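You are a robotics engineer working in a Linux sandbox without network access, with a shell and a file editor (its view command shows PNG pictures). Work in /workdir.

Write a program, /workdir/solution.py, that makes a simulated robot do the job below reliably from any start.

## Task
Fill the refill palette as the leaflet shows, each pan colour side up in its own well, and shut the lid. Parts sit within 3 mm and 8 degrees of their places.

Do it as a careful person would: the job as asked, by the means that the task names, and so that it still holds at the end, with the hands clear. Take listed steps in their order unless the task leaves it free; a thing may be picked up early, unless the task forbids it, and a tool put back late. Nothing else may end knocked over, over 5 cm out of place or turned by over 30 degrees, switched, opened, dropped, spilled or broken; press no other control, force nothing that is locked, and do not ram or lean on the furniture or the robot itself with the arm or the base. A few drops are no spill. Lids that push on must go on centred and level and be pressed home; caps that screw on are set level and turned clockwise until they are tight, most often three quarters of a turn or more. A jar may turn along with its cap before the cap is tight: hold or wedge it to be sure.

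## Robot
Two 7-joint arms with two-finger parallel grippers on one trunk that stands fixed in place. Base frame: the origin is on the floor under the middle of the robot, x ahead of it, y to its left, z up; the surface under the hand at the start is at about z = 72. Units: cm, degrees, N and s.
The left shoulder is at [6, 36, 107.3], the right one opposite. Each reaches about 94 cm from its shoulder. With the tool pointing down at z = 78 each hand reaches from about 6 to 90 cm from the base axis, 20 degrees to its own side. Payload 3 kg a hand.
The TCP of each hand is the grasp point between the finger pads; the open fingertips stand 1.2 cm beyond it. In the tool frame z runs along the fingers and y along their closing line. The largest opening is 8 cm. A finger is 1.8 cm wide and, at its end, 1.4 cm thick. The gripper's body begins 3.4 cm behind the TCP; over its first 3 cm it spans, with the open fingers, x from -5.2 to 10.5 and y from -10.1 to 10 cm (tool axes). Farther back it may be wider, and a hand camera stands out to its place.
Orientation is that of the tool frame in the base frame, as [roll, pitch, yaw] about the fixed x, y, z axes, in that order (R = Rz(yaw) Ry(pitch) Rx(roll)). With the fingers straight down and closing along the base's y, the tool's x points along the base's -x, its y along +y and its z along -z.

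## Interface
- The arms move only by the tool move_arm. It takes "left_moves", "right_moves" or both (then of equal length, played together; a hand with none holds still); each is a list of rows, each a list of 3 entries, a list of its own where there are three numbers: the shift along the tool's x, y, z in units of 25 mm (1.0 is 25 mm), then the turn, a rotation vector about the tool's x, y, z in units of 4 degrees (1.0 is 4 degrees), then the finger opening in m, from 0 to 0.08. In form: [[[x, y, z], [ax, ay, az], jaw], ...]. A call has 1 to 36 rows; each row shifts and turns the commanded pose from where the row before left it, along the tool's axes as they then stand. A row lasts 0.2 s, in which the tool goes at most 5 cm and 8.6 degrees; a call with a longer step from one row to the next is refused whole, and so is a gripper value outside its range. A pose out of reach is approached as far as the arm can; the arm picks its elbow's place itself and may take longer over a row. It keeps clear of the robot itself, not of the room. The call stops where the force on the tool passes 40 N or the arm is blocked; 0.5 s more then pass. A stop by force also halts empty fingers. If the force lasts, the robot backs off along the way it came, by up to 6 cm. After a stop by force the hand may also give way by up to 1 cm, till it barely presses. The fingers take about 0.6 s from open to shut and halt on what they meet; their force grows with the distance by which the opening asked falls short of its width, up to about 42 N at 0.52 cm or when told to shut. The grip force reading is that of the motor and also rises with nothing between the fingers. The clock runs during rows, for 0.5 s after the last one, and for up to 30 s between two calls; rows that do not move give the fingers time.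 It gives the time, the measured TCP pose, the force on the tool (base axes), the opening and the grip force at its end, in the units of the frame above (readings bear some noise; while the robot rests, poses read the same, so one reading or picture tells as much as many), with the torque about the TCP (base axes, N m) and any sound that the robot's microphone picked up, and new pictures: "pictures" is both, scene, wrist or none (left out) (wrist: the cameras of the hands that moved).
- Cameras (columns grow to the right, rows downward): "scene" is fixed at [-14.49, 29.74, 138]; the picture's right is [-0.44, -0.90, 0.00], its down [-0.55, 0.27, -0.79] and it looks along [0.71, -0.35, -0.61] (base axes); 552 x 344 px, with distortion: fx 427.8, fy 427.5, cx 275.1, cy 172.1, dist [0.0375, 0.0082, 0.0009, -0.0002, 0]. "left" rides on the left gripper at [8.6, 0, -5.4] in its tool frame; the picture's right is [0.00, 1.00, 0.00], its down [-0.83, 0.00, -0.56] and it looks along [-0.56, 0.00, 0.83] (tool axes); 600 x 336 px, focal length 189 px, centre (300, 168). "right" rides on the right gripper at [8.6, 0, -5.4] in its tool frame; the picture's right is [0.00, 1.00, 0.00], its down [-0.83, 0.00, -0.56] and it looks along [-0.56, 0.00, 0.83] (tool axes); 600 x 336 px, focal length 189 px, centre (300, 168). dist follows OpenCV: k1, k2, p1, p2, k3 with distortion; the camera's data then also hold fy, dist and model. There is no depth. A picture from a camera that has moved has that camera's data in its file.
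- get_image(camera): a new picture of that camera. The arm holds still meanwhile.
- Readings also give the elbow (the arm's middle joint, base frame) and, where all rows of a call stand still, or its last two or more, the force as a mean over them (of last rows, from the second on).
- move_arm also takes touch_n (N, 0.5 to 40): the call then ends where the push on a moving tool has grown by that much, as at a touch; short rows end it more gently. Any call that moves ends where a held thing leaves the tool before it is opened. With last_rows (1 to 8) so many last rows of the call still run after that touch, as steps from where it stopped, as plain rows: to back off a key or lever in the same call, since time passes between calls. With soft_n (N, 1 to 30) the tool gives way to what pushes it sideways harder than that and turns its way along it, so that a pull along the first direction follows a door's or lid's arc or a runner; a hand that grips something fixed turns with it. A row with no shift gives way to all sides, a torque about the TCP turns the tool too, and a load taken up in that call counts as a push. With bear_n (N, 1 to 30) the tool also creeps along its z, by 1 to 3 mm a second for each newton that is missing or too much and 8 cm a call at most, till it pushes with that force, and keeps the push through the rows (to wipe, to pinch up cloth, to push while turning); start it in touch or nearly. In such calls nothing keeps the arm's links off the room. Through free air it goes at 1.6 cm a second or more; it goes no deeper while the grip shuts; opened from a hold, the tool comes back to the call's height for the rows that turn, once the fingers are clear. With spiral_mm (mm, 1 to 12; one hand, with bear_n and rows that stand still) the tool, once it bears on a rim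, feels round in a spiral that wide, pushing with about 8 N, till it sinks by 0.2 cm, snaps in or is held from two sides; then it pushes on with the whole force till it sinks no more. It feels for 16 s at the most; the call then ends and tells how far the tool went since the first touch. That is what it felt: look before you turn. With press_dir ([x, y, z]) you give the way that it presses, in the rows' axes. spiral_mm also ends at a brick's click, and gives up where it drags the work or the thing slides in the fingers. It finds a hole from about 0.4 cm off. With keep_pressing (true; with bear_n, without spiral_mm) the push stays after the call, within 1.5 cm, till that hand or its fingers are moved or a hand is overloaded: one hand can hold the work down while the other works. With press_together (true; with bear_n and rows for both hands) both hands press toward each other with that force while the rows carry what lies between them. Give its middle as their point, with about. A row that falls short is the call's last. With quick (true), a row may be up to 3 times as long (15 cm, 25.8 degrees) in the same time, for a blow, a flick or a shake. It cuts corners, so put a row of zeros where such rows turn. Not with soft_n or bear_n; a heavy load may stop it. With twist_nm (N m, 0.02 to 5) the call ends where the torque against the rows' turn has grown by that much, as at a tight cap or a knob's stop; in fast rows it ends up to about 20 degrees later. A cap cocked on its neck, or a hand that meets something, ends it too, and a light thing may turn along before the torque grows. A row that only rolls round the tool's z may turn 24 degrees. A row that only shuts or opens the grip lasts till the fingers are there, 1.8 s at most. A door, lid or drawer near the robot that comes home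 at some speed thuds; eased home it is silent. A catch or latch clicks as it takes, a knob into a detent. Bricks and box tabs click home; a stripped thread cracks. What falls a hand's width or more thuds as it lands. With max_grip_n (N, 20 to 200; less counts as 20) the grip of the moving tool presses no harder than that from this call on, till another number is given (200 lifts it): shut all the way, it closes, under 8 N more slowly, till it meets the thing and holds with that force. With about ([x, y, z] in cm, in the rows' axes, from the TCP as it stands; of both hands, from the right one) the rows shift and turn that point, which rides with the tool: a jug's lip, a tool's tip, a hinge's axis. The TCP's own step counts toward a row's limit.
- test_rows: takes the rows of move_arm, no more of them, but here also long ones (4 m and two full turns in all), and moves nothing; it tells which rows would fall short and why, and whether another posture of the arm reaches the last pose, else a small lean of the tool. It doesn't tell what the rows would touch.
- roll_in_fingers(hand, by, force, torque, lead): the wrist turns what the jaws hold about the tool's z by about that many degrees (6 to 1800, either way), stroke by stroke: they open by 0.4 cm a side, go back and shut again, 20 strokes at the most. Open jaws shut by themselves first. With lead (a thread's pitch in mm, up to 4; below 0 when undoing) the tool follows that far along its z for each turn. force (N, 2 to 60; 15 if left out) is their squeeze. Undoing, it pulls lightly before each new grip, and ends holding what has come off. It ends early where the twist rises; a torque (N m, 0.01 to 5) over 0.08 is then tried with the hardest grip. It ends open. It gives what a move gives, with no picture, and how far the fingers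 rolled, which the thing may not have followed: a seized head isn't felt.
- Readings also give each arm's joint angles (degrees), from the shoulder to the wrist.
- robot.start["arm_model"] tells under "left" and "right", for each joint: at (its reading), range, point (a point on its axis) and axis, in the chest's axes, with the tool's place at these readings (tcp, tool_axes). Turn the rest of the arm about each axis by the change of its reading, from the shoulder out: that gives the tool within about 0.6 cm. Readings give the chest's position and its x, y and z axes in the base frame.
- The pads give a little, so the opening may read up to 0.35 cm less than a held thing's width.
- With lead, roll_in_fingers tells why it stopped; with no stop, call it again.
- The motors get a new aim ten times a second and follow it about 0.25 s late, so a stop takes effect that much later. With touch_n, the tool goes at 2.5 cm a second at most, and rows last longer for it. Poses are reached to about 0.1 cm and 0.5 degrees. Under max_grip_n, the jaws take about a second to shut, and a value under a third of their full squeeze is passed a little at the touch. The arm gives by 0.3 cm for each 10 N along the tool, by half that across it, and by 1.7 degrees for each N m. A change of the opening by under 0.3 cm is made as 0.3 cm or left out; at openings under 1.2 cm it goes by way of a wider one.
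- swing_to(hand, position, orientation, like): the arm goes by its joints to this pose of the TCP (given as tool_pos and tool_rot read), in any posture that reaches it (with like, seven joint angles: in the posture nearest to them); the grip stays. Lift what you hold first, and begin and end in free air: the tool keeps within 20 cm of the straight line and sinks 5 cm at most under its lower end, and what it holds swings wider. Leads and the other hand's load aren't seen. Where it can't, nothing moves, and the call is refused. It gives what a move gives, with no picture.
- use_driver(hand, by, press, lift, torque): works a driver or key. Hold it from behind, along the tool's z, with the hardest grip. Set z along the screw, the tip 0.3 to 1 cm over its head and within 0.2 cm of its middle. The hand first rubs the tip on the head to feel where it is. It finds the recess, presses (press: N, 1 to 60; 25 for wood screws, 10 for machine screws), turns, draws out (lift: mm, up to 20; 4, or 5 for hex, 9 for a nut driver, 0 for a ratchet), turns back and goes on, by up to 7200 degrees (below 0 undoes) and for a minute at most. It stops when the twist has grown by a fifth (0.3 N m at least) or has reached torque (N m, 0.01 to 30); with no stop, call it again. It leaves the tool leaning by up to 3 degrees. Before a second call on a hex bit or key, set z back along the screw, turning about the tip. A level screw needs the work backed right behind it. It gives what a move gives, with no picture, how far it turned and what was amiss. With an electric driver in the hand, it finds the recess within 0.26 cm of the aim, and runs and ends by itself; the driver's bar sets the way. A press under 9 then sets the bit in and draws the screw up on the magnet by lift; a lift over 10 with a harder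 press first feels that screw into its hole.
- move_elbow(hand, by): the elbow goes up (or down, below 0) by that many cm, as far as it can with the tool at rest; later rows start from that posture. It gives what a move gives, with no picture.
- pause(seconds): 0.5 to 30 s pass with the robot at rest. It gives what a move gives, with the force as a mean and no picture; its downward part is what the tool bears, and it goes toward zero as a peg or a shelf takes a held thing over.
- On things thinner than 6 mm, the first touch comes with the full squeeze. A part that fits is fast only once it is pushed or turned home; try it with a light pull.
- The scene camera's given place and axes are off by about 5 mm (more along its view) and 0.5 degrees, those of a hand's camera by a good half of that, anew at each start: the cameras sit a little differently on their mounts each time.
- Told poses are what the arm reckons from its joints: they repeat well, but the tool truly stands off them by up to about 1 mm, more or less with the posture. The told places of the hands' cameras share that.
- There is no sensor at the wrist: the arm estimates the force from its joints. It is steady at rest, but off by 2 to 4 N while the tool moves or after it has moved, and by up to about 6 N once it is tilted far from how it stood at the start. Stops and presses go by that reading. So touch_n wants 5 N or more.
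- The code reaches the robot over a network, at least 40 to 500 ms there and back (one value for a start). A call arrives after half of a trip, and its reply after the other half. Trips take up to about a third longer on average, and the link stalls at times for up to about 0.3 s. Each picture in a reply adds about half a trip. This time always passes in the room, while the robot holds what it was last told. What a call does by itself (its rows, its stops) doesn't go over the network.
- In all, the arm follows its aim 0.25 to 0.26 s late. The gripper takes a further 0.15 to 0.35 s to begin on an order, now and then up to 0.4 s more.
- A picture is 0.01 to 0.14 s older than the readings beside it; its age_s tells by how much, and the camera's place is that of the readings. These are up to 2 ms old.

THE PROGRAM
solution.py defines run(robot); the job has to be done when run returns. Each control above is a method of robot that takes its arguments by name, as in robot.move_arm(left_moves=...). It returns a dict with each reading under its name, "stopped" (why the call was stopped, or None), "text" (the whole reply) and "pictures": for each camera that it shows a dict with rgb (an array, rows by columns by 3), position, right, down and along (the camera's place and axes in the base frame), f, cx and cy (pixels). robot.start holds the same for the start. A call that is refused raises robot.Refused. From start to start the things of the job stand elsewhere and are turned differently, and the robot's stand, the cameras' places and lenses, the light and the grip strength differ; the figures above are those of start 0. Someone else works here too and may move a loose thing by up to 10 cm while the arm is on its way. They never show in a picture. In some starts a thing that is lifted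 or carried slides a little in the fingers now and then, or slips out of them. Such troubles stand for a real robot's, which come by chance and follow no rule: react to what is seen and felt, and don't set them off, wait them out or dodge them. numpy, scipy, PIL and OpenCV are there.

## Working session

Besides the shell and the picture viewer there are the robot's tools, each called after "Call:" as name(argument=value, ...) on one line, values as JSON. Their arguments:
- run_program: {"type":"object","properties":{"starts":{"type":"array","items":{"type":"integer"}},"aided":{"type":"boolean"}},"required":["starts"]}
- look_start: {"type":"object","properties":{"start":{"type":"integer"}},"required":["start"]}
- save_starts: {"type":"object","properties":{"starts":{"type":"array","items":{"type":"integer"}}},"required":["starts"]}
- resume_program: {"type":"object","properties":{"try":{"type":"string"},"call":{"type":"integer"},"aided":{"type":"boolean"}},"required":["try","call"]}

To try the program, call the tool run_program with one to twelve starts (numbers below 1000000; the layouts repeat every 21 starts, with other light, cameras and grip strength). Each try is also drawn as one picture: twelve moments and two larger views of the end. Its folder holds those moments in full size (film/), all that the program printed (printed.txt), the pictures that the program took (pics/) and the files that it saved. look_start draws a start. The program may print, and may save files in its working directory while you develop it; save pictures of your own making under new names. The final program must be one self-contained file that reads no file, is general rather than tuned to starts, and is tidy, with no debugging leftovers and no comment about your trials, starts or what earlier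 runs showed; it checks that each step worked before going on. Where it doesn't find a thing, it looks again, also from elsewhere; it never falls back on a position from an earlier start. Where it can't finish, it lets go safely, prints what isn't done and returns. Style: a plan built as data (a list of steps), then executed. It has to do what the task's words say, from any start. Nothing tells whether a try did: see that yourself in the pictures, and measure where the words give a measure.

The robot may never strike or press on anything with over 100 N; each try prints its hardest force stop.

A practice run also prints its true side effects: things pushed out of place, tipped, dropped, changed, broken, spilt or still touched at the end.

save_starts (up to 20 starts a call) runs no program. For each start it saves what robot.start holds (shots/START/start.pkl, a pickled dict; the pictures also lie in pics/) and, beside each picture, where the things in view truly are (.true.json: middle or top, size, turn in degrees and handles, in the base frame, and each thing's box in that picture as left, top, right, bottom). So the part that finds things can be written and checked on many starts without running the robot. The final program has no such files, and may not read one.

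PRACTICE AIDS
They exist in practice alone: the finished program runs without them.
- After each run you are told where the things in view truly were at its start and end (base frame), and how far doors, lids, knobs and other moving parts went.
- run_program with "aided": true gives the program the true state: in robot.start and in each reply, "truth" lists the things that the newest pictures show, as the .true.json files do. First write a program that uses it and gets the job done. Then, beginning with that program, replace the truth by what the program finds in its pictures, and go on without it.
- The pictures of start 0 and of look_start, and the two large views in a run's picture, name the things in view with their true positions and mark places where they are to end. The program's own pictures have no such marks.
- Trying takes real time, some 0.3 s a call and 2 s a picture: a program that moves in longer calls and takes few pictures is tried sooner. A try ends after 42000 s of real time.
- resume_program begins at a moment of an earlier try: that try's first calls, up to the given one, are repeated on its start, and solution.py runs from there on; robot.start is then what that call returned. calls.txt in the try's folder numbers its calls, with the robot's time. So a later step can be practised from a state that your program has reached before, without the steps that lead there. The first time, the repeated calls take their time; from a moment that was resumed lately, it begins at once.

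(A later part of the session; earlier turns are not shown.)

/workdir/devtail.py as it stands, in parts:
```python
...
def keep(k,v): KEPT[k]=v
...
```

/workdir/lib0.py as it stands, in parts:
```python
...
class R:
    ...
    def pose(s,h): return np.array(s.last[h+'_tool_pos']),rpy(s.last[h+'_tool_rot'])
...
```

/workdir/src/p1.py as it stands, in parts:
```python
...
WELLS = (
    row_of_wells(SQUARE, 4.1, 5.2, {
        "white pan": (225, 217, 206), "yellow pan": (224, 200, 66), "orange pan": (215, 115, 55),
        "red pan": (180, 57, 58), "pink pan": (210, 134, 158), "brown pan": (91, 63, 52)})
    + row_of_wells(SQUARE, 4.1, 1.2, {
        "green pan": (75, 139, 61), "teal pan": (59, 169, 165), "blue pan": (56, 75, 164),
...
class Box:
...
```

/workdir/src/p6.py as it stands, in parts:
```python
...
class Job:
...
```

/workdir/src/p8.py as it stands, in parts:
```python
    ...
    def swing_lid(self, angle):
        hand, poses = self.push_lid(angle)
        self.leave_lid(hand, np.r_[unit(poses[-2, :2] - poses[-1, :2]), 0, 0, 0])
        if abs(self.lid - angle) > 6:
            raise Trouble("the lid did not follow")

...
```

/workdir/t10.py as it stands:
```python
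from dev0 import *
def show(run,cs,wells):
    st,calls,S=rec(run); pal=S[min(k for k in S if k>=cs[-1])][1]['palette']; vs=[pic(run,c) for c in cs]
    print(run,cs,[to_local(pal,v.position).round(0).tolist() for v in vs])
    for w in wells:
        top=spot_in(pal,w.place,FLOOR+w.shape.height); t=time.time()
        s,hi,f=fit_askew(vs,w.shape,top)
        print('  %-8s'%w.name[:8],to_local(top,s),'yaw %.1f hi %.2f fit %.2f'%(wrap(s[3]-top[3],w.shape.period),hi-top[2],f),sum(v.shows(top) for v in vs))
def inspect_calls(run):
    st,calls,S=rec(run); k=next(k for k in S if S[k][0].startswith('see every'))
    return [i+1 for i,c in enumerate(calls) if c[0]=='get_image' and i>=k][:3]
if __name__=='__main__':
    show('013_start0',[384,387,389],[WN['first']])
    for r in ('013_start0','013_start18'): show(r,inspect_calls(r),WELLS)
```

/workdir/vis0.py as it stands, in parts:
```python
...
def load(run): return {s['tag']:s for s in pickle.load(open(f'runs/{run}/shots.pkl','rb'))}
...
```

Call:
run_program(starts=[14,8,12,13], aided=true)

```text
start 14: the program ran to its end; ended at 356 s after 159 calls; force stops 0; side effects: none; picture: runs/021_start14/film.png
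truly, at the start (base frame, cm): refill palette middle [62.9, 6.4, 72.6], turned -130.0 degrees; white eyeshadow pan middle [73.2, -6.6, 72.5], turned 170.0 degrees; yellow eyeshadow pan middle [72.2, 28.9, 72.5], turned 139.0 degrees; orange eyeshadow pan middle [62.1, -12.2, 72.5], turned 74.0 degrees; red eyeshadow pan middle [83.3, 33.5, 72.5], turned 180.0 degrees; pink eyeshadow pan middle [88.4, 16.3, 72.5], turned -115.0 degrees; brown eyeshadow pan middle [63.2, 29.2, 72.5], turned 31.0 degrees; green eyeshadow pan middle [67.7, 31.4, 72.5], turned -151.0 degrees; teal eyeshadow pan middle [87.1, 44.5, 72.5], turned -61.0 degrees; blue eyeshadow pan middle [77.2, -2.9, 72.5], turned 131.0 degrees; purple eyeshadow pan middle [54.5, 16.4, 72.5], turned 64.0 degrees; grey eyeshadow pan middle [82.7, 3.7, 72.5], turned 163.0 degrees; black eyeshadow pan middle [81.7, 22.7, 72.5], turned -47.0 degrees; highlighter pan middle [35.4, 4.4, 72.5], turned 83.0 degrees; rose blush pan middle [57.8, -21.2, 72.5], turned 38.0 degrees; peach blush pan middle [48.6, -10.8, 72.5], turned -90.0 degrees
truly, at the end (base frame, cm): refill palette middle [62.9, 6.4, 72.6], turned -130.0 degrees; white eyeshadow pan middle [56.0, -12.1, 72.5], turned -150.0 degrees; yellow eyeshadow pan middle [72.2, 28.9, 72.5], turned 139.0 degrees; orange eyeshadow pan middle [46.0, -2.1, 72.5], turned 50.0 degrees; red eyeshadow pan middle [83.3, 33.5, 72.5], turned 180.0 degrees; pink eyeshadow pan middle [88.4, 16.3, 72.5], turned -115.0 degrees; brown eyeshadow pan middle [63.2, 29.2, 72.5], turned 31.0 degrees; green eyeshadow pan middle [67.7, 31.4, 72.5], turned -151.0 degrees; teal eyeshadow pan middle [87.1, 44.5, 72.5], turned -61.0 degrees; blue eyeshadow pan middle [77.2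, -2.9, 72.5], turned 131.0 degrees; purple eyeshadow pan middle [54.5, 16.4, 72.5], turned 64.0 degrees; grey eyeshadow pan middle [82.7, 3.7, 72.5], turned 163.0 degrees; black eyeshadow pan middle [81.7, 22.7, 72.5], turned -47.0 degrees; highlighter pan middle [35.4, 4.4, 72.5], turned 83.0 degrees; rose blush pan middle [57.8, -21.2, 72.5], turned 38.0 degrees; peach blush pan middle [48.6, -10.8, 72.5], turned -90.0 degrees
Not done: set the white pan into its well (no hand can get at the lid).
Not done: set the yellow pan into its well (no hand can get at the lid).
Not done: set the orange pan into its well (no hand can get at the lid).
Not done: set the red pan into its well (no hand can get at the lid).
Not done: set the pink pan into its well (no hand can get at the lid).
Not done: set the brown pan into its well (no hand can get at the lid).
Not done: set the green pan into its well (no hand can get at the lid).
Not done: set the teal pan into its well (no hand can get at the lid).
Not done: set the blue pan into its well (no hand can get at the lid).
Not done: set the purple pan into its well (no hand can get at the lid).
Not done: set the grey pan into its well (no hand can get at the lid).
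Not done: set the black pan into its well (no hand can get at the lid).
Not done: set the first applicator into its well (no hand can get at the lid).
Not done: set the second applicator into its well (no hand can get at the lid).
Not done: set the highlighter into its well (no hand can get at the lid).
Not done: set the rose blush into its well (no hand can get at the lid).
Not done: set the peach blush into its well (no hand can get at the lid).
Not done: set the bronzer into its well (no hand can get at the lid).
Not done: see every part in its well (no hand can get at the lid).
Not done: shut the lid (an earlier step is not done).
159 calls; slips 0 troubles 131 []

start 8: the program ran to its end; ended at 2487 s after 1017 calls; force stops 0; side effects: none; picture: runs/021_start8/film.png
truly, at the start (base frame, cm): refill palette middle [57.9, -6.0, 72.6], turned 180.0 degrees; white eyeshadow pan middle [86.0, -8.7, 72.5], turned -8.0 degrees; yellow eyeshadow pan middle [77.5, 1.0, 72.5], turned -57.0 degrees; orange eyeshadow pan middle [78.6, 16.5, 72.5], turned -120.0 degrees; red eyeshadow pan middle [50.3, 7.4, 72.5], turned -158.0 degrees; pink eyeshadow pan middle [76.6, -13.7, 72.5], turned 21.0 degrees; brown eyeshadow pan middle [72.6, -20.5, 72.5], turned 82.0 degrees; green eyeshadow pan middle [59.4, -22.8, 72.5], turned -128.0 degrees; teal eyeshadow pan middle [85.8, -1.0, 72.5], turned -170.0 degrees; blue eyeshadow pan middle [83.9, -21.7, 72.5], turned 16.0 degrees; purple eyeshadow pan middle [84.3, 11.9, 72.5], turned -88.0 degrees; grey eyeshadow pan middle [86.7, 4.3, 72.5], turned -58.0 degrees; black eyeshadow pan middle [72.8, 4.8, 72.5], turned 98.0 degrees; highlighter pan middle [34.5, -20.4, 72.5], turned 87.0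 degrees; rose blush pan middle [66.9, 10.1, 72.5], turned 33.0 degrees; peach blush pan middle [58.6, 9.3, 72.5], turned 80.0 degrees
truly, at the end (base frame, cm): refill palette middle [58.8, -6.5, 72.6], turned -180.0 degrees; white eyeshadow pan middle [69.1, -11.6, 73.2], turned 0.0 degrees; yellow eyeshadow pan middle [64.9, -11.7, 73.2], turned -90.0 degrees; orange eyeshadow pan middle [60.9, -11.7, 73.2], turned -90.0 degrees; red eyeshadow pan middle [56.8, -11.6, 73.2], turned -90.0 degrees; pink eyeshadow pan middle [52.7, -11.7, 73.2], turned 90.0 degrees; brown eyeshadow pan middle [48.5, -11.7, 73.2], turned 90.0 degrees; green eyeshadow pan middle [69.1, -7.7, 73.2], turned -180.0 degrees; teal eyeshadow pan middle [65.0, -7.7, 73.2], turned -180.0 degrees; blue eyeshadow pan middle [60.9, -7.6, 73.2], turned 0.0 degrees; purple eyeshadow pan middle [56.8, -7.6, 73.2], turned 0.0 degrees; grey eyeshadow pan middle [52.7, -7.7, 73.2], turned 0.0 degrees; black eyeshadow pan middle [48.6, -7.7, 73.1], turned 90.0 degrees; highlighter pan middle [67.5, -3.4, 73.1], turned 118.0 degrees; rose blush pan middle [61.7, -3.4, 73.1], turned 34.0 degrees; peach blush pan middle [55.9, -3.4, 73.1], turned 81.0 degrees
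Not done: set the second applicator into its well (the lid did not follow).
Not done: see every part in its well (the lid did not follow).
Not done: shut the lid (an earlier step is not done).
1017 calls; slips 0 troubles 15 []

start 12: the program ran to its end; ended at 897 s after 496 calls; force stops 0; side effects: none; picture: runs/021_start12/film.png
truly, at the start (base frame, cm): refill palette middle [49.6, -2.8, 72.6], turned -170.0 degrees; white eyeshadow pan middle [60.6, 20.9, 72.5], turned -146.0 degrees; yellow eyeshadow pan middle [65.0, 13.0, 72.5], turned 86.0 degrees; orange eyeshadow pan middle [77.7, -3.7, 72.5], turned 33.0 degrees; red eyeshadow pan middle [54.0, 14.1, 72.5], turned -92.0 degrees; pink eyeshadow pan middle [57.0, -18.0, 72.5], turned 73.0 degrees; brown eyeshadow pan middle [79.2, 6.4, 72.5], turned -40.0 degrees; green eyeshadow pan middle [87.9, 7.6, 72.5], turned -66.0 degrees; teal eyeshadow pan middle [72.8, 19.5, 72.5], turned 116.0 degrees; blue eyeshadow pan middle [69.9, 3.8, 72.5], turned 26.0 degrees; purple eyeshadow pan middle [66.5, -17.4, 72.5], turned -37.0 degrees; grey eyeshadow pan middle [74.5, 12.8, 72.5], turned 150.0 degrees; black eyeshadow pan middle [76.5, 1.4, 72.5], turned -92.0 degrees; highlighter pan middle [24.5, 4.5, 72.5], turned -104.0 degrees; rose blush pan middle [27.4, -3.1, 72.5], turned 46.0 degrees; peach blush pan middle [45.7, 11.1, 72.5], turned 172.0 degrees
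truly, at the end (base frame, cm): refill palette middle [50.1, -2.6, 72.6], turned -170.0 degrees; white eyeshadow pan middle [61.1, -5.9, 73.2], turned -170.0 degrees; yellow eyeshadow pan middle [57.1, -6.7, 73.2], turned 100.0 degrees; orange eyeshadow pan middle [53.0, -7.4, 73.2], turned 10.0 degrees; red eyeshadow pan middle [49.0, -8.1, 73.2], turned -80.0 degrees; pink eyeshadow pan middle [45.0, -8.9, 73.2], turned 100.0 degrees; brown eyeshadow pan middle [40.9, -9.5, 73.2], turned -80.0 degrees; green eyeshadow pan middle [60.4, -2.0, 73.2], turned 10.0 degrees; teal eyeshadow pan middle [56.4, -2.7, 73.2], turned 100.0 degrees; blue eyeshadow pan middle [52.4, -3.4, 73.2], turned 10.0 degrees; purple eyeshadow pan middle [48.4, -4.2, 73.2], turned 10.0 degrees; grey eyeshadow pan middle [44.3, -4.9, 73.2], turned -170.0 degrees; black eyeshadow pan middle [40.2, -5.6, 73.2], turned -80.0 degrees; highlighter pan middle [58.2, 1.8, 73.1], turned -139.0 degrees; rose blush pan middle [52.5, 0.8, 73.1], turned 41.0 degrees; peach blush pan middle [46.7, -0.2, 73.1], turned 166.0 degrees
The palette is filled and its lid is shut.
496 calls; slips 0 troubles 0 []

start 13: the program ran to its end; ended at 1159 s after 635 calls; force stops 0; side effects: none; picture: runs/021_start13/film.png
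truly, at the start (base frame, cm): refill palette middle [51.6, -6.6, 72.6], turned -178.0 degrees; white eyeshadow pan middle [50.1, 5.4, 72.5], turned 148.0 degrees; yellow eyeshadow pan middle [48.0, -21.6, 72.5], turned 106.0 degrees; orange eyeshadow pan middle [73.6, 3.5, 72.5], turned 85.0 degrees; red eyeshadow pan middle [76.0, -11.8, 72.5], turned 154.0 degrees; pink eyeshadow pan middle [63.2, 6.9, 72.5], turned -152.0 degrees; brown eyeshadow pan middle [81.8, -7.2, 72.5], turned -34.0 degrees; green eyeshadow pan middle [68.4, -2.4, 72.5], turned -112.0 degrees; teal eyeshadow pan middle [74.7, 13.1, 72.5], turned -131.0 degrees; blue eyeshadow pan middle [65.4, -17.9, 72.5], turned -172.0 degrees; purple eyeshadow pan middle [82.0, 10.3, 72.5], turned -145.0 degrees; grey eyeshadow pan middle [47.2, 10.4, 72.5], turned 109.0 degrees; black eyeshadow pan middle [70.2, -15.6, 72.5], turned 83.0 degrees; highlighter pan middle [32.8, -25.4, 72.5], turned -48.0 degrees; rose blush pan middle [40.0, 10.4, 72.5], turned 20.0 degrees; peach blush pan middle [31.1, -9.2, 72.5], turned -91.0 degrees
truly, at the end (base frame, cm): refill palette middle [52.3, -6.6, 72.6], turned -178.0 degrees; white eyeshadow pan middle [62.7, -11.3, 73.2], turned -178.0 degrees; yellow eyeshadow pan middle [58.6, -11.5, 73.2], turned 92.0 degrees; orange eyeshadow pan middle [54.5, -11.7, 73.2], turned 92.0 degrees; red eyeshadow pan middle [50.4, -11.8, 73.2], turned 92.0 degrees; pink eyeshadow pan middle [46.3, -12.0, 73.2], turned -88.0 degrees; brown eyeshadow pan middle [42.2, -12.1, 73.2], turned 2.0 degrees; green eyeshadow pan middle [62.6, -7.3, 73.2], turned -178.0 degrees; teal eyeshadow pan middle [58.5, -7.5, 73.2], turned -88.0 degrees; blue eyeshadow pan middle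 [54.4, -7.6, 73.2], turned -178.0 degrees; purple eyeshadow pan middle [50.4, -7.8, 73.2], turned -178.0 degrees; grey eyeshadow pan middle [46.3, -8.0, 73.2], turned 92.0 degrees; black eyeshadow pan middle [42.1, -8.2, 73.2], turned 2.0 degrees; highlighter pan middle [60.9, -3.3, 73.1], turned -45.0 degrees; rose blush pan middle [55.1, -3.5, 73.1], turned 23.0 degrees; peach blush pan middle [49.3, -3.7, 73.1], turned -90.0 degrees
The palette is filled and its lid is shut.
635 calls; slips 0 troubles 0 []
```

```bash
cd /workdir && cat lg rs; grep -nE "PUSH|lid now|TROUBLE|STAGE" runs/021_start14/log.txt | head -12 | cut -c1-220; echo; grep -nE "PUSH|lid now|TROUBLE|STAGE" runs/021_start8/log.txt | head -50 | cut -c1-220
```

```text
#!/bin/bash
# lg RUN FROM TO [pattern] : log lines by call number, trimmed
awk -v a=$2 -v b=$3 '{n=substr($1,2)+0; if(n>=a&&n<=b)print}' /workdir/runs/$1/log.txt | grep -E "${4:-.}" | sed -E 's/\[[-0-9., ]+\] sw/sw/; s/None t/t/; s/ +/ /g; s/\[ /[/g; s/ \]/]/g; s/stopped in row ([0-9]+) \([a-z ]+\): the force on the tool changed[^;]*;[^t]*the commanded pose is now the measured one/TOUCH\1/; s/; the commanded pose is now the measured one//; s/array//g; s/Grip\(tilt=(-?[0-9]+), shift=([0-9.]+), bite=([0-9.]+)\)/G\1,\2/' | cut -c1-${W:-190}
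#!/bin/bash
# rs RUNPREFIX : notable events per run
for d in /workdir/runs/$1*; do r=$(basename $d); echo "== $r"; /workdir/lg $r 0 9999 "${2:-FOUND|SLIP|TROUBLE|STAGE|lid now|real|click|Error}" | sed -E 's/ into its well//; s/set the //; s/stopped in row.*//; s/^(\[[0-9]+\]) play.*(click|thud)/\1 \2/' | cut -c1-${W:-130}; done
76:[49] PUSH 112.10 55.00 right 3.00 [ 75.99  -4.53  85.97 140.08  -0.  ] [ 63.88   5.61  86.17 140.08  -0.  ]
93:[62] lid now 54.45
94:[62] STAGE white pan left Grip(tilt=10, shift=0, bite=0.72) 0 [ 73.45  -6.55  73.62 -10.    10.  ] [ 56.   -12.    73.62  30.    10.  ] 22.06
124:[84] STAGE orange pan left Grip(tilt=10, shift=0, bite=0.72) 0 [ 62.05 -11.8   73.62  70.    10.  ] [46.   -2.   73.62 50.   10.  ] 19.11
141:[96] PUSH 54.45 16.00 left 2.77 [ 64.93   4.73  86.9  140.08  -0.  ] [ 58.51  10.1   79.35 140.08  -0.  ]
159:[109] lid now 3.32
160:[109] TROUBLE set the white pan into its well the lid did not follow
161:[109] PUSH 3.32 55.00 left inf [ 54.21  13.7   74.14 -39.92  44.68] [ 61.11   7.93  86.17 -39.92   0.  ]
162:[109] TROUBLE set the white pan into its well no hand can get at the lid
163:[109] PUSH 3.32 55.00 left inf [ 54.21  13.7   74.14 -39.92  44.68] [ 61.11   7.93  86.17 -39.92   0.  ]
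164:[109] TROUBLE set the white pan into its well no hand can get at the lid
165:[109] PUSH 3.32 55.00 left inf [ 54.21  13.7   74.14 -39.92  44.68] [ 61.11   7.93  86.17 -39.92   0.  ]

69:[44] STAGE white pan right Grip(tilt=35, shift=0, bite=0.72) -8 [ 86.05  -8.65  73.78 342.    35.  ] [ 74.    12.    73.78 342.    35.  ] 27.74
97:[63] TROUBLE set the white pan into its well it was not where it had been
282:[159] STAGE pink pan right Grip(tilt=-10, shift=0, bite=0.72) 0 [ 76.6  -13.75  73.62 380.   -10.  ] [ 50.     8.    73.62 380.   -10.  ] 22.02
348:[195] PUSH 111.77 55.00 left 3.93 [ 58.11 -23.06  86.01  89.98  -0.  ] [58.11 -7.35 86.17 89.98 -0.  ]
366:[208] lid now 55.03
367:[208] STAGE brown pan right Grip(tilt=-10, shift=0, bite=0.72) 0 [ 72.55 -20.5   73.62 260.   -10.  ] [ 50.     6.    73.62 260.   -10.  ] 20.56
385:[221] STAGE green pan right Grip(tilt=-10, shift=0, bite=0.72) 0 [ 59.35 -22.9   73.62 320.   -10.  ] [ 78.   -16.    73.62 320.   -10.  ] 21.45
404:[234] STAGE blue pan right Grip(tilt=-10, shift=0, bite=0.72) 0 [ 83.8  -21.55  73.62 200.   -10.  ] [ 78.   -24.    73.62 200.   -10.  ] 19.46
422:[246] PUSH 55.03 16.00 right 2.77 [ 58.11  -8.85  86.96 269.98   0.  ] [ 58.11  -0.35  79.35 269.98   0.  ]
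437:[257] lid now 3.45
438:[257] TROUBLE set the brown pan into its well the lid did not follow
439:[257] PUSH 3.45 55.00 right 5.74 [ 58.11   5.28  74.31 269.98  37.55] [ 58.11  -3.74  86.17 269.98   0.  ]
454:[268] lid now 54.84
455:[268] PUSH 54.84 111.77 right 2.75 [ 58.11  -1.9   86.15 269.98   0.  ] [ 58.11 -18.36  86.83 269.98   0.  ]
470:[279] lid now 112.39
550:[316] STAGE teal pan right Grip(tilt=35, shift=0, bite=0.72) 8 [ 85.75  -1.    73.78 378.    35.  ] [ 76.    10.    73.78 378.    35.  ] 30.52
678:[388] TROUBLE set the purple pan into its well it lay otherwise than it had seemed
719:[405] STAGE grey pan left Grip(tilt=35, shift=0, bite=0.72) 45 [ 86.8    4.4   73.78 -15.    35.  ] [76.   10.   73.78 25.   35.  ] 27.28
877:[474] PUSH 112.39 16.00 left 5.34 [ 58.88 -23.31  85.93  90.29  -0.  ] [58.77 -0.45 79.35 90.29 -0.  ]
892:[486] lid now 3.20
893:[486] TROUBLE set the second applicator into its well the lid did not follow
894:[486] PUSH 3.20 55.00 right 9.00 [ 58.74   5.18  74.23 270.29  37.8 ] [ 58.79  -3.84  86.17 270.29   0.  ]
915:[500] lid now 55.19
916:[500] PUSH 55.19 112.39 right 2.75 [ 58.78  -2.08  86.19 270.29   0.  ] [ 58.86 -18.61  86.77 270.29   0.  ]
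931:[511] lid now 112.31
932:[511] PUSH 112.31 16.00 right 3.01 [ 58.88 -23.29  85.94 270.29   0.  ] [ 58.77  -0.45  79.35 270.29   0.  ]
947:[523] lid now 3.40
948:[523] TROUBLE set the second applicator into its well the lid did not follow
949:[523] PUSH 3.40 55.00 right 5.83 [ 58.74   5.18  74.29 270.29  37.6 ] [ 58.79  -3.84  86.17 270.29   0.  ]
964:[534] lid now 54.62
965:[534] PUSH 54.62 112.39 right 2.75 [ 58.78  -1.95  86.12 270.29   0.  ] [ 58.86 -18.61  86.77 270.29   0.  ]
980:[545] lid now 112.52
981:[545] PUSH 112.52 16.00 right 3.01 [ 58.88 -23.34  85.92 270.29   0.  ] [ 58.77  -0.45  79.35 270.29   0.  ]
996:[557] lid now 3.18
997:[557] TROUBLE set the second applicator into its well the lid did not follow
998:[557] PUSH 3.18 55.00 right 6.02 [ 58.74   5.18  74.23 270.29  37.82] [ 58.79  -3.84  86.17 270.29   0.  ]
1015:[569] lid now 54.83
1016:[569] PUSH 54.83 112.52 right 2.75 [ 58.78  -1.99  86.15 270.29   0.  ] [ 58.86 -18.65  86.75 270.29   0.  ]
1031:[580] lid now 112.60
1032:[580] PUSH 112.60 16.00 right 3.01 [ 58.88 -23.36  85.9  270.29   0.  ] [ 58.77  -0.45  79.35 270.29   0.  ]
1047:[592] lid now 3.18
1048:[592] TROUBLE set the second applicator into its well the lid did not follow
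1049:[592] PUSH 3.18 55.00 right 6.02 [ 58.74   5.18  74.23 270.29  37.82] [ 58.79  -3.84  86.17 270.29   0.  ]
1064:[603] lid now 55.22
1065:[603] PUSH 55.22 112.60 right 2.75 [ 58.78  -2.09  86.2  270.29   0.  ] [ 58.86 -18.67  86.74 270.29   0.  ]
1080:[614] lid now 112.78
1081:[614] PUSH 112.78 16.00 right 3.02 [ 58.88 -23.4   85.88 270.29   0.  ] [ 58.77  -0.45  79.35 270.29   0.  ]
1096:[626] lid now 2.75
1097:[626] TROUBLE set the second applicator into its well the lid did not follow
1098:[626] PUSH 2.75 55.00 right 6.44 [ 58.74   5.19  74.1  270.29  38.25] [ 58.79  -3.84  86.17 270.29   0.  ]
```

```bash
cd /workdir && cat devtail.py; cat x3.py | head -40; cat t11.py; grep -c thud runs/021_*/log.txt; grep -E "thud" runs/021_*/log.txt | cut -c1-60 | head
```

```text
import pickle, time, traceback
np.set_printoptions(suppress=True, linewidth=250, precision=2, legacy='1.25')
LOG=[]; KEPT={}; REC=[]; CAP=1500
def log(*a): LOG.append('[%d] '%len(REC)+' '.join('%.2f'%x if isinstance(x,(float,np.floating)) else str(x) for x in a))
def keep(k,v): KEPT[k]=v
class Recorder:
    def __init__(s,r): s.r=r; s.start=r.start; s.Refused=r.Refused
    def __getattr__(s,n):
        def call(**kw):
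            if len(REC)>=CAP: raise RuntimeError('call cap')
            out=getattr(s.r,n)(**kw)
            REC.append((n,kw,{k:({c:{a:b for a,b in p.items() if a!='rgb'} for c,p in v.items()} if k=='pictures' else v) for k,v in out.items()})); return out
        return call
_run=globals().get('run')
def state(job): return dict(palette=job.palette,lid=job.lid,lid_open=job.lid_open,leaflet=job.leaflet,light=job.light,clutter=[(b.middle,b.axes,b.half) for b in job.clutter],loose={w.name:s.copy() for w,s in job.loose.items()},seated=[w.name for w in job.seated],mounts=[h.mount for h in job.hands],calibrated=[h.calibrated for h in job.hands],active=job.active.name,safe=list(job.safe_places))
STATES={}
_attempt=attempt
def attempt(job,step):
    STATES[len(REC)]=(step.aim,state(job)); log('STEP',step.aim)
    return _attempt(job,step)
def run(robot):
    t0=time.time()
    try: _run(Recorder(robot))
    except Exception: print(traceback.format_exc()[-500:]); log(traceback.format_exc())
    finally:
        last=next((c[2]['text'] for c in REC[::-1] if 'stops so far' in c[2].get('text','') or 'hardest' in c[2].get('text','')),'')
        print(len(REC),'calls; slips',sum(' SLIP ' in l for l in LOG),'troubles',sum(' TROUBLE ' in l for l in LOG),[l for l in last.splitlines() if 'hardest' in l])
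        log('real',time.time()-t0,'cpu',time.process_time())
        open('log.txt','w').write('\n'.join(LOG)+'\n')
        pickle.dump(({k:v for k,v in robot.start.items() if k!='pictures'},REC),open('rec.pkl','wb'))
        pickle.dump(STATES,open('states.pkl','wb'))

DROPS={}
_play=Hand.play
_dice=np.random.default_rng(5)
def play(s,poses,**o):
    job=KEPT['job']; poses=np.array(poses)
    if s.hold and DROPS.get(s.hold.well.name,0)>0 and s.hold.move.grip in SEATING_GRIPS and not o and np.linalg.norm(poses[-1,:2]-s.pose[:2])>6:
        d=job.tray_boxes()[0].distance(poses[:,:3]*[1,1,0]+[0,0,72.5]); near=np.nonzero(d<1.5)[0]
        if len(near) and len(poses)<=36:
            k=max(_dice.choice(near)-1,0); well=s.hold.well; DROPS[well.name]-=1; s.hold=None
            tcps=np.vstack([s.pose,*poses])[:,:3]; axes=np.concatenate([s.axes[None],tool_axes(poses)])
            shifts=np.einsum("nij,ni->nj",axes[:-1],np.diff(tcps,axis=0))/2.5
            turns=Rotation.from_matrix(axes[:-1].transpose(0,2,1)@axes[1:]).as_rotvec(degrees=True)/4
            rows=[[a,b,0.0 if i<k else (s.width+1)/100] for i,(a,b) in enumerate(zip(shifts.tolist(),turns.tolist()))][:k+4]
            s.jaw=s.width+1; s.note(s.robot.move_arm(**{f"{s.name}_moves":rows})); log('DROP',well.name,to_local(job.palette,s.pose))
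            raise Slipped(well,at_height(s.pose,DECK))
    return _play(s,poses,**o)
Hand.play=play
CAP=330
DROPS.update({'orange pan':1})
PLAN=PLAN[:6]+[Step('tip',Job.swing_lid,(TIPPED,),1),Step('open',lambda j:j.swing_lid(j.lid_open),(),1),Step('shut',Job.shut_lid,(),1),PLAN[-1]]
from dev0 import *
import t10
def job_at(run,c):
    st,calls,S=rec(run); s=S[max(k for k in S if k<c)][1]; job=world_job(s,run); job.seated={x for x in WELLS if x.name in s['seated']}; job.lid_open=s['lid_open']; return job
if __name__=='__main__':
  for run,cs in (('013_start0',[384,387,389]),('013_start0',[505,507,509]),('013_start18',[452,455,457])):
    job=job_at(run,cs[0]); vs=job.unhidden([pic(run,c) for c in cs]); job.place_palette(vs,WELLS[9]); out=[]
    for w in WELLS:
        LOG.clear(); r=job.shows_seated(vs,w); out.append('%s:%s%s'%(w.name[:4],'Y' if r else 'N',LOG[0].split('[')[-1][:-1].replace(' ','')))
    print(run,' '.join(out))
runs/021_start12/log.txt:0
runs/021_start13/log.txt:0
runs/021_start14/log.txt:0
runs/021_start8/log.txt:0
```

```bash
cd /workdir && W=200 ./lg 021_start8 246 262; cat build.py; grep -n "def world_job" -A14 dev0.py; head -30 xflip.py
```

```text
[246] play right 4 [77.96 -24.03 77.17 199.8 -9.8] err [-0.1 -0.06 0.02 0. 0.] 3.63 [1.1, -0.5, -0.2] t 551.80 sw -7.56 ey -28.19 twist -8.80 
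[246] PUSH 55.03 16.00 right 2.77 [58.11 -8.85 86.96 269.98 0.] [58.11 -0.35 79.35 269.98 0.]
[247] jaws 0.00 0.00 21.20 None [77.98 -24.03 77.19 199.8 -9.8]
[247] way [[58.1, -8.8, 90.7, 270.0, 0.0]] ends [3.26 4.33]
[248] play right 12 [58.05 -8.9 90.53 270.3 -0.2] err [-0.06 -0.05 -0.13 0.32 -0.2] 0.00 [0.2, -0.6, 1.2] t 558.50 sw 1.38 ey -28.22 twist 1.43 
[249] play right 4 [58.08 -8.86 86.93 270.2 0.] err [-0.03 -0.01 -0.03 0.22 0.] 0.00 [-0.6, -0.6, 1.4] t 560.90 sw 1.62 ey -27.49 twist 1.91 
[250] play right 16 [58.18 -0.4 79.33 269.7 0.1] err [0.07 -0.05 -0.02 -0.28 0.1] 0.00 [1.7, -2.5, 1.2] t 566.50 sw 1.93 ey -22.09 twist 2.16 
[251] play right 1 [58.09 -1.38 79.4 269.7 0.] err [-0.09 0.02 0.07 0. -0.1] 0.00 [1.7, -1.1, 0.7] t 567.60 sw 1.89 ey -22.60 twist 2.18 
[252] play right 5 [58.16 -1.37 84.05 269.6 -0.] err [0.07 0.01 -0.05 -0.1 -0.] 0.00 [1.0, -0.6, 0.2] t 569.50 sw 1.95 ey -23.69 twist 2.07 
[252] way [[58.1, -8.8, 94.2, 270.0, 0.0]] ends [5. 5.]
[253] play right 5 [58.08 -8.82 94.25 270.2 0.2] err [-0.03 -0.01 0.03 0.2 0.2] 0.00 [-0.4, -0.6, 0.5] t 571.50 sw 0.92 ey -28.80 twist 0.97 
[254] jaws 8.00 8.00 0.00 None [58.07 -8.79 94.24 270.2 0.2]
[255] way [[60.7, -6.2, 94.2, 360.0, 0.0]] ends [5. 5.]
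[256] play right 13 [60.72 -6.21 94.25 359.9 -0.1] err [0.03 0.03 0.03 -0.1 -0.1] 8.00 [0.1, 0.0, 1.5] t 578.10 sw 5.33 ey -29.00 twist 4.53 
[257] palette again [58.11 -5.78 72.65 177.98] [0. 0.25 0. -2.] 0.93
[257] lid 0.95 0.02 3.50
[257] lid now 3.45
[257] TROUBLE set the brown pan into its well the lid did not follow
[257] PUSH 3.45 55.00 right 5.74 [58.11 5.28 74.31 269.98 37.55] [58.11 -3.74 86.17 269.98 0.]
[258] jaws 0.00 0.00 14.00 None [60.7 -6.19 94.27 359.8 -0.4]
[258] way [[58.1, 5.3, 78.0, 270.0, 37.5]] ends [5. 3.28]
[259] play right 19 [58.16 5.25 77.92 269.82 37.5] err [0.05 -0.03 -0.09 -0.16 -0.05] 0.00 [-0.2, -0.2, 1.2] t 587.80 sw -8.60 ey -12.00 twist 1.13 
[260] play right 4 [58.11 5.29 74.37 269.92 37.4] err [-0. 0.01 0.06 -0.06 -0.15] 0.00 [-0.1, -0.2, 1.1] t 590.20 sw -8.63 ey -11.71 twist 1.38 
[261] play right 20 [58.14 -3.71 86.25 270.3 0.4] err [0.03 0.03 0.08 0.31 0.4] 0.00 [0.9, -0.1, 1.4] t 597.70 sw 0.28 ey -24.52 twist 0.39 
[262] play right 1 [58.18 -2.76 86.24 270.3 0.5] err [0.04 -0.05 -0.01 -0. 0.1] 0.00 [-0.1, -1.0, 1.6] t 598.90 sw 0.34 ey -24.09 twist 0.48 
import sys,re
order=['p1','p0hand','p2','p3','p4','p5','p6','p7','p8']
import os
core=''.join(open(f'/workdir/src/{f}.py').read().strip('\n')+('\n\n' if f in('p6','p7') else '\n\n\n') for f in order if os.path.exists(f'/workdir/src/{f}.py')).rstrip('\n')+'\n'
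if __name__=='__main__':
    if sys.argv[1]=='final':
        out=''.join(l for l in core.splitlines(True) if not l.rstrip().endswith('#DBG'))
    else:
        out=core+open('/workdir/devtail.py').read()+(open(sys.argv[2]).read() if len(sys.argv)>2 else '')
    open('/workdir/solution.py','w').write(out); print(len(out.splitlines()),'lines')
43:def world_job(w,run='009_start5'):
44-    class R: start=pickle.load(open(f'/workdir/runs/{run}/rec.pkl','rb'))[0]; Refused=KeyboardInterrupt
45-    job=Job(R); job.palette=w['palette']; job.lid=w['lid']; job.leaflet=w['leaflet']; job.light=w['light']
46-    job.clutter=[Box(*b) for b in w['clutter']]; job.loose={x:w['loose'][x.name] for x in WELLS if x.name in w['loose']}
47-    job.safe_places=np.array(w.get("safe") or [s[:2] for s in job.loose.values()])
48-    return job
49-def topview(job,k=5,extra=()):
50-    im=np.full((110*k,100*k,3),255,'u1')
51-    def px(p): return np.stack([(p[...,0]-15)*k,(55-p[...,1])*k],-1)
52-    def box(b,col,fill=False):
53-        h=cv2.convexHull((px(b.corners())*8).astype(np.int32))
54-        cv2.polylines(im,[h],True,col,1,cv2.LINE_AA,3)
55-    for b in sorted(job.clutter,key=lambda b:b.corners()[:,2].max()):
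56-        h=(b.corners()[:,2].max()-72)/18; box(b,(int(255*h),0,int(255*(1-h))))
57-    for b in job.upright()+job.tray_boxes(): box(b,(120,120,120))

WN={w.name.split()[0]:w for w in WELLS}
_fit_part=fit_part; PRETEND=[False]; LEAVE=('red','rose')
def fit_part(view,shape,spot,reach=0.4,swing=8.0,inverted=False): return _fit_part(view,shape,spot,reach,swing,inverted and not PRETEND[0])
_topple=Job.topple
def topple(s,well,spot,*a):
    if PRETEND[0] and well.name.split()[0] in LEAVE: s.lose(well,spot); log('STANDING',well.name,spot)
    else: _topple(s,well,spot,*a)
Job.topple=topple
def spoil(job,well):
    PRETEND[0]=True; job.inverted.add(well)
    try:
        for _ in range(3):
            m=job.direct_move(well,job.loose[well],job.endings(well))
            if m: job.turn_over(well,m); break
            job.stage(well,job.lid)
    finally: PRETEND[0]=False
PLAN=PLAN[:3]+[s for n in ('red','rose','grey','white','highlighter') for s in (Step('spoil '+n,spoil,(WN[n],),tries=1),Step('fill '+n,Job.fill,(WN[n],),tries=2))]
CAP=520
```

```bash
cd /workdir && cat > xres.py <<'EOF'

def restore(robot,run,call):
    S=pickle.load(open(f'/workdir/runs/{run}/states.pkl','rb')); w=S[max(k for k in S if k<=call)][1]
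    job=Job(robot); keep('job',job); job.palette=w['palette']; job.lid=w['lid']; job.lid_open=w['lid_open']; job.leaflet=w['leaflet']; job.light=w['light']
    job.clutter=[Box(*b) for b in w['clutter']]; job.loose={x:w['loose'][x.name] for x in WELLS if x.name in w['loose']}
    job.safe_places=np.array(w['safe']); job.seated={x for x in WELLS if x.name in w['seated']}
    for h,m in zip(job.hands,w['mounts']): h.mount=m; h.calibrated=True; h.jaw=h.width
    job.active=min(job.hands,key=lambda h:h.pose[2])
    return job
WN={w.name.split()[0]:w for w in WELLS}
EOF
cat xres.py - > x4.py <<'EOF'
def _run(robot):
    run,call=('021_start8',246) if robot.start['time_s']>500 else ('021_start14',96)
    job=restore(robot,run,call); job.lid=55.; job.loose={}
    for a in (47,40,34,29,24,20):
        try: job.swing_lid(float(a))
        except Trouble as t: print(a,job.lid,t); break
        print(a,job.lid)
EOF
python build.py dev x4.py
```

```text
2084 lines
```

Call:
resume_program(try="021_start14", call=96)

```text
start 14: the program ran to its end; ended at 252 s after 13 calls; force stops 0; side effects: none; picture: runs/022_start14/film.png
truly, at the start (base frame, cm): refill palette middle [62.9, 6.4, 72.6], turned -130.0 degrees; white eyeshadow pan middle [73.2, -6.6, 72.5], turned 170.0 degrees; yellow eyeshadow pan middle [72.2, 28.9, 72.5], turned 139.0 degrees; orange eyeshadow pan middle [62.1, -12.2, 72.5], turned 74.0 degrees; red eyeshadow pan middle [83.3, 33.5, 72.5], turned 180.0 degrees; pink eyeshadow pan middle [88.4, 16.3, 72.5], turned -115.0 degrees; brown eyeshadow pan middle [63.2, 29.2, 72.5], turned 31.0 degrees; green eyeshadow pan middle [67.7, 31.4, 72.5], turned -151.0 degrees; teal eyeshadow pan middle [87.1, 44.5, 72.5],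 turned -61.0 degrees; blue eyeshadow pan middle [77.2, -2.9, 72.5], turned 131.0 degrees; purple eyeshadow pan middle [54.5, 16.4, 72.5], turned 64.0 degrees; grey eyeshadow pan middle [82.7, 3.7, 72.5], turned 163.0 degrees; black eyeshadow pan middle [81.7, 22.7, 72.5], turned -47.0 degrees; highlighter pan middle [35.4, 4.4, 72.5], turned 83.0 degrees; rose blush pan middle [57.8, -21.2, 72.5], turned 38.0 degrees; peach blush pan middle [48.6, -10.8, 72.5], turned -90.0 degrees
truly, at the end (base frame, cm): refill palette middle [62.9, 6.4, 72.6], turned -130.0 degrees; white eyeshadow pan middle [56.0, -12.1, 72.5], turned -150.0 degrees; yellow eyeshadow pan middle [72.2, 28.9, 72.5], turned 139.0 degrees; orange eyeshadow pan middle [46.0, -2.1, 72.5], turned 50.0 degrees; red eyeshadow pan middle [83.3, 33.5, 72.5], turned 180.0 degrees; pink eyeshadow pan middle [88.4, 16.3, 72.5], turned -115.0 degrees; brown eyeshadow pan middle [63.2, 29.2, 72.5], turned 31.0 degrees; green eyeshadow pan middle [67.7, 31.4, 72.5], turned -151.0 degrees; teal eyeshadow pan middle [87.1, 44.5, 72.5], turned -61.0 degrees; blue eyeshadow pan middle [77.2, -2.9, 72.5], turned 131.0 degrees; purple eyeshadow pan middle [54.5, 16.4, 72.5], turned 64.0 degrees; grey eyeshadow pan middle [82.7, 3.7, 72.5], turned 163.0 degrees; black eyeshadow pan middle [81.7, 22.7, 72.5], turned -47.0 degrees; highlighter pan middle [35.4, 4.4, 72.5], turned 83.0 degrees; rose blush pan middle [57.8, -21.2, 72.5], turned 38.0 degrees; peach blush pan middle [48.6, -10.8, 72.5], turned -90.0 degrees
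47 3.287350604744831 the lid did not follow
13 calls; slips 0 troubles 0 []
```

```bash
cd /workdir && W=200 ./lg 022_start14 0 8; grep -H "lid now" runs/0{13,14,15,16,17,18,19,21}*/log.txt | awk '$4>8 && $4<100 {print $1,$4}' | sed 's/runs.//; s/.log.txt//' | tr '\n' ' '; grep -H "PUSH" runs/021_start1[23]/log.txt | cut -c1-70
cat xres.py - > x4.py <<'EOF'
def _run(robot):
    t=robot.start['time_s']
    def tt(run,call): return abs(pickle.load(open(f'/workdir/runs/{run}/rec.pkl','rb'))[1][call-1][2]['time_s']-t)
    run,call=min([('021_start8',246),('021_start14',96)],key=lambda rc:tt(*rc))
    job=restore(robot,run,call); job.lid=55.; job.loose={}
    for a in (53,52,51,50,49,48,46,43,40,35,30):
        try: job.swing_lid(float(a))
        except Trouble as t: print(a,job.lid,t); break
        print(a,round(job.lid,1),end='; ')
EOF
python build.py dev x4.py
```

```text
[0] PUSH 55.00 47.00 left 2.77 [65.02 4.65 86.96 140.08 -0.] [62.67 6.62 85.06 140.08 -0.]
[1] jaws 0.00 0.00 6.20 None [45.96 -2.03 77.69 49.85 10.2]
[1] way [[48.6, -1.1, 87.5, 67.3, 8.2], [65.0, 4.7, 90.7, 140.1, 0.0]] ends [3.17 4.33]
[1] elbow [-7.7 -11.7 -7.8 -3.9 0. 3.9 7.8 11.7] [16 10 16 19 19 19 19 19] [1.15 1.59 1.16 0.76 0.39 0.31 0.6 0.9] 5 [-23.61 -0.75 21.78 -1.26 -24.1 3.37 16.52]
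swung 2 [-0.03 0.02 -0.01 0. 0.1] [-1.07 0.1 1.16 -0.05 -1.22 0.36 0.94] None 231.10
swung 2 [0.01 -0.03 0.06 0. 0.] [0.21 0.15 -0.08 -0.04 0.3 0.23 -0.22] None 232.40
[4] play left 19 [65.03 4.65 90.58 140.1 0.2] err [0.01 -0. -0.08 0.02 0.2] 0.00 [-0.4, -1.0, -0.6] t 236.90 sw -0.11 ey 24.90 twist -0.17 
[5] play left 4 [65.09 4.66 86.94 140. -0.4] err [0.07 0.01 -0.02 -0.08 -0.4] 0.00 [0.2, -0.5, 0.3] t 239.10 sw -0.11 ey 24.27 twist -0.03 
[6] play left 6 [62.63 6.65 85.06 140. 0.1] err [-0.04 0.03 0. -0.08 0.1] 0.00 [-0.2, -0.4, -0.5] t 241.40 sw -0.16 ey 25.01 twist -0.09 
[7] play left 2 [63.39 5.99 85.07 140. 0.2] err [-0.01 -0.02 0.01 0. 0.1] 0.00 [-0.1, -0.1, -0.2] t 242.50 sw 0.06 ey 24.73 twist 0.03 
[8] play left 5 [63.36 5.99 89.79 140. 0.1] err [-0.03 0. 0.02 -0. -0.1] 0.00 [0.9, -0.9, -0.8] t 244.30 sw 0.10 ey 25.60 twist 0.04 
[8] way [[62.1, 7.4, 94.2, 135.0, 0.0]] ends [4.44 5.]
013_start0:[94] 54.63 014_start1:[94] 54.84 014_start3:[181] 56.80 014_start7:[63] 54.46 014_start7:[421] 55.03 014_start9:[194] 57.02 017_start4:[76] 55.12 017_start5:[256] 55.05 017_start6:[169] 54.01 018_start10:[490] 54.49 018_start11:[392] 54.93 018_start2:[131] 54.77 018_start8:[225] 54.75 019_start10:[588] 54.90 019_start14:[61] 54.58 019_start17:[492] 54.75 019_start8:[179] 55.35 021_start12:[148] 54.90 021_start13:[97] 55.11 021_start14:[62] 54.45 021_start8:[208] 55.03 021_start8:[268] 54.84 021_start8:[500] 55.19 021_start8:[534] 54.62 021_start8:[569] 54.83 021_start8:[603] 55.22 021_start8:[637] 55.64 021_start8:[672] 55.14 021_start8:[707] 55.33 021_start8:[846] 54.80 021_start8:[895] 55.11 021_start8:[944] 54.78 021_start8:[990] 55.01 runs/021_start12/log.txt:[137] PUSH 112.02 55.00 left 3.00 [ 52.75 -19
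runs/021_start12/log.txt:[176] PUSH 54.90 112.02 right 2.75 [ 48.99   
runs/021_start12/log.txt:[482] PUSH 112.77 0.00 left 3.02 [ 53.19 -19.
runs/021_start13/log.txt:[84] PUSH 111.96 55.00 right 6.00 [ 52.15 -23
runs/021_start13/log.txt:[148] PUSH 55.11 112.96 left 2.75 [51.49 -2.5
runs/021_start13/log.txt:[616] PUSH 112.31 0.00 right 6.01 [ 52.94 -23
2086 lines
```

Call:
resume_program(try="021_start14", call=96)

```text
start 14: the program ran to its end; ended at 252 s after 13 calls; force stops 0; side effects: none; picture: runs/023_start14/film.png
truly, at the start (base frame, cm): refill palette middle [62.9, 6.4, 72.6], turned -130.0 degrees; white eyeshadow pan middle [73.2, -6.6, 72.5], turned 170.0 degrees; yellow eyeshadow pan middle [72.2, 28.9, 72.5], turned 139.0 degrees; orange eyeshadow pan middle [62.1, -12.2, 72.5], turned 74.0 degrees; red eyeshadow pan middle [83.3, 33.5, 72.5], turned 180.0 degrees; pink eyeshadow pan middle [88.4, 16.3, 72.5], turned -115.0 degrees; brown eyeshadow pan middle [63.2, 29.2, 72.5], turned 31.0 degrees; green eyeshadow pan middle [67.7, 31.4, 72.5], turned -151.0 degrees; teal eyeshadow pan middle [87.1, 44.5, 72.5], turned -61.0 degrees; blue eyeshadow pan middle [77.2, -2.9, 72.5], turned 131.0 degrees; purple eyeshadow pan middle [54.5, 16.4, 72.5], turned 64.0 degrees; grey eyeshadow pan middle [82.7, 3.7, 72.5], turned 163.0 degrees; black eyeshadow pan middle [81.7, 22.7, 72.5], turned -47.0 degrees; highlighter pan middle [35.4, 4.4, 72.5], turned 83.0 degrees; rose blush pan middle [57.8, -21.2, 72.5], turned 38.0 degrees; peach blush pan middle [48.6, -10.8, 72.5], turned -90.0 degrees
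truly, at the end (base frame, cm): refill palette middle [62.9, 6.4, 72.6], turned -130.0 degrees; white eyeshadow pan middle [56.0, -12.1, 72.5], turned -150.0 degrees; yellow eyeshadow pan middle [72.2, 28.9, 72.5], turned 139.0 degrees; orange eyeshadow pan middle [46.0, -2.1, 72.5], turned 50.0 degrees; red eyeshadow pan middle [83.3, 33.5, 72.5], turned 180.0 degrees; pink eyeshadow pan middle [88.4, 16.3, 72.5], turned -115.0 degrees; brown eyeshadow pan middle [63.2, 29.2, 72.5], turned 31.0 degrees; green eyeshadow pan middle [67.7, 31.4, 72.5], turned -151.0 degrees; teal eyeshadow pan middle [87.1, 44.5, 72.5], turned -61.0 degrees; blue eyeshadow pan middle [77.2, -2.9, 72.5], turned 131.0 degrees; purple eyeshadow pan middle [54.5, 16.4, 72.5], turned 64.0 degrees; grey eyeshadow pan middle [82.7, 3.7, 72.5], turned 163.0 degrees; black eyeshadow pan middle [81.7, 22.7, 72.5], turned -47.0 degrees; highlighter pan middle [35.4, 4.4, 72.5], turned 83.0 degrees; rose blush pan middle [57.8, -21.2, 72.5], turned 38.0 degrees; peach blush pan middle [48.6, -10.8, 72.5], turned -90.0 degrees
53 53.0 the palette is not to be seen
13 calls; slips 0 troubles 0 []
```

Call:
resume_program(try="021_start8", call=246)

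```text
start 8: the program ran to its end; ended at 697 s after 66 calls; force stops 0; side effects: none; picture: runs/024_start8/film.png
truly, at the start (base frame, cm): refill palette middle [57.9, -6.0, 72.6], turned 180.0 degrees; white eyeshadow pan middle [86.0, -8.7, 72.5], turned -8.0 degrees; yellow eyeshadow pan middle [77.5, 1.0, 72.5], turned -57.0 degrees; orange eyeshadow pan middle [78.6, 16.5, 72.5], turned -120.0 degrees; red eyeshadow pan middle [50.3, 7.4, 72.5], turned -158.0 degrees; pink eyeshadow pan middle [76.6, -13.7, 72.5], turned 21.0 degrees; brown eyeshadow pan middle [72.6, -20.5, 72.5], turned 82.0 degrees; green eyeshadow pan middle [59.4, -22.8, 72.5], turned -128.0 degrees; teal eyeshadow pan middle [85.8, -1.0, 72.5], turned -170.0 degrees; blue eyeshadow pan middle [83.9, -21.7, 72.5], turned 16.0 degrees; purple eyeshadow pan middle [84.3, 11.9, 72.5], turned -88.0 degrees; grey eyeshadow pan middle [86.7, 4.3, 72.5], turned -58.0 degrees; black eyeshadow pan middle [72.8, 4.8, 72.5], turned 98.0 degrees; highlighter pan middle [34.5, -20.4, 72.5], turned 87.0 degrees; rose blush pan middle [66.9, 10.1, 72.5], turned 33.0 degrees; peach blush pan middle [58.6, 9.3, 72.5], turned 80.0 degrees
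truly, at the end (base frame, cm): refill palette middle [58.1, -6.0, 72.6], turned 180.0 degrees; white eyeshadow pan middle [68.4, -11.2, 73.2], turned 0.0 degrees; yellow eyeshadow pan middle [64.2, -11.3, 73.2], turned -90.0 degrees; orange eyeshadow pan middle [60.2, -11.3, 73.2], turned -90.0 degrees; red eyeshadow pan middle [56.1, -11.2, 73.2], turned -90.0 degrees; pink eyeshadow pan middle [52.0, -11.2, 73.2], turned 90.0 degrees; brown eyeshadow pan middle [50.1, 6.0, 72.5], turned 80.0 degrees; green eyeshadow pan middle [78.0, -16.1, 72.5], turned -129.0 degrees; teal eyeshadow pan middle [85.8, -1.0, 72.5], turned -170.0 degrees; blue eyeshadow pan middle [78.3, -24.0, 72.5], turned 20.0 degrees; purple eyeshadow pan middle [84.3, 11.9, 72.5], turned -88.0 degrees; grey eyeshadow pan middle [86.7, 4.3, 72.5], turned -58.0 degrees; black eyeshadow pan middle [72.8, 4.8, 72.5], turned 98.0 degrees; highlighter pan middle [34.5, -20.4, 72.5], turned 87.0 degrees; rose blush pan middle [66.9, 10.1, 72.5], turned 33.0 degrees; peach blush pan middle [58.6, 9.3, 72.5], turned 80.0 degrees
53 53.5; 52 52.3; 51 50.9; 50 49.9; 49 49.3; 48 3.5641423673788846 the lid did not follow
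66 calls; slips 0 troubles 0 []
```

```bash
cd /workdir && W=200 ./lg 023_start14 8 14; grep -h "palette again" runs/0{17,18,19,21,22,24}*/log.txt | awk '{print $NF}' | sort -n | head -20 | tr '\n' ' '; ls runs/023_start14/pics; python - <<'EOF'
import cv2,glob,numpy as np
fs=sorted(glob.glob('/workdir/runs/023_start14/pics/*left.png'))[-2:]
cv2.imwrite('/workdir/v/a.png',np.hstack([cv2.imread(f) for f in fs])); print(fs)
EOF
```

```text
[8] play left 5 [64.28 5.21 90.61 140.2 -0.] err [-0.03 -0.02 0. 0. 0.] 0.00 [1.0, -1.3, -0.9] t 244.10 sw 0.25 ey 25.39 twist 0.30 
[8] way [[62.3, 7.2, 94.2, 135.0, 0.0]] ends [4.2 5.]
[9] play left 3 [62.33 7.26 94.23 135.2 -0.1] err [-0.01 0.07 0.01 0.2 -0.1] 0.00 [-0.3, -0.4, 0.4] t 245.50 sw 0.58 ey 27.29 twist 0.48 
[10] jaws 8.00 7.96 0.10 None [62.34 7.23 94.22 135.2 0.]
[11] way [[62.3, 3.5, 94.2, 225.0, 0.0]] ends [5. 5.]
[12] play left 13 [62.36 3.48 94.25 225. 0.] err [0.02 -0.07 0.03 -0. 0.] 7.96 [-0.1, -0.2, -0.5] t 251.50 sw -5.67 ey 23.41 twist -4.46 
[13] palette again [62.86 6.46 72.65 228.08] [0. 0. 0. -2.] 0.44
[13] real 11.55 cpu 1.13
0.53 0.55 0.63 0.63 0.65 0.73 0.74 0.78 0.79 0.79 0.79 0.81 0.83 0.84 0.84 0.84 0.85 0.86 0.86 0.86 134_left.json
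134_left.png
137_left.json
137_left.png
['/workdir/runs/023_start14/pics/134_left.png', '/workdir/runs/023_start14/pics/137_left.png']
```

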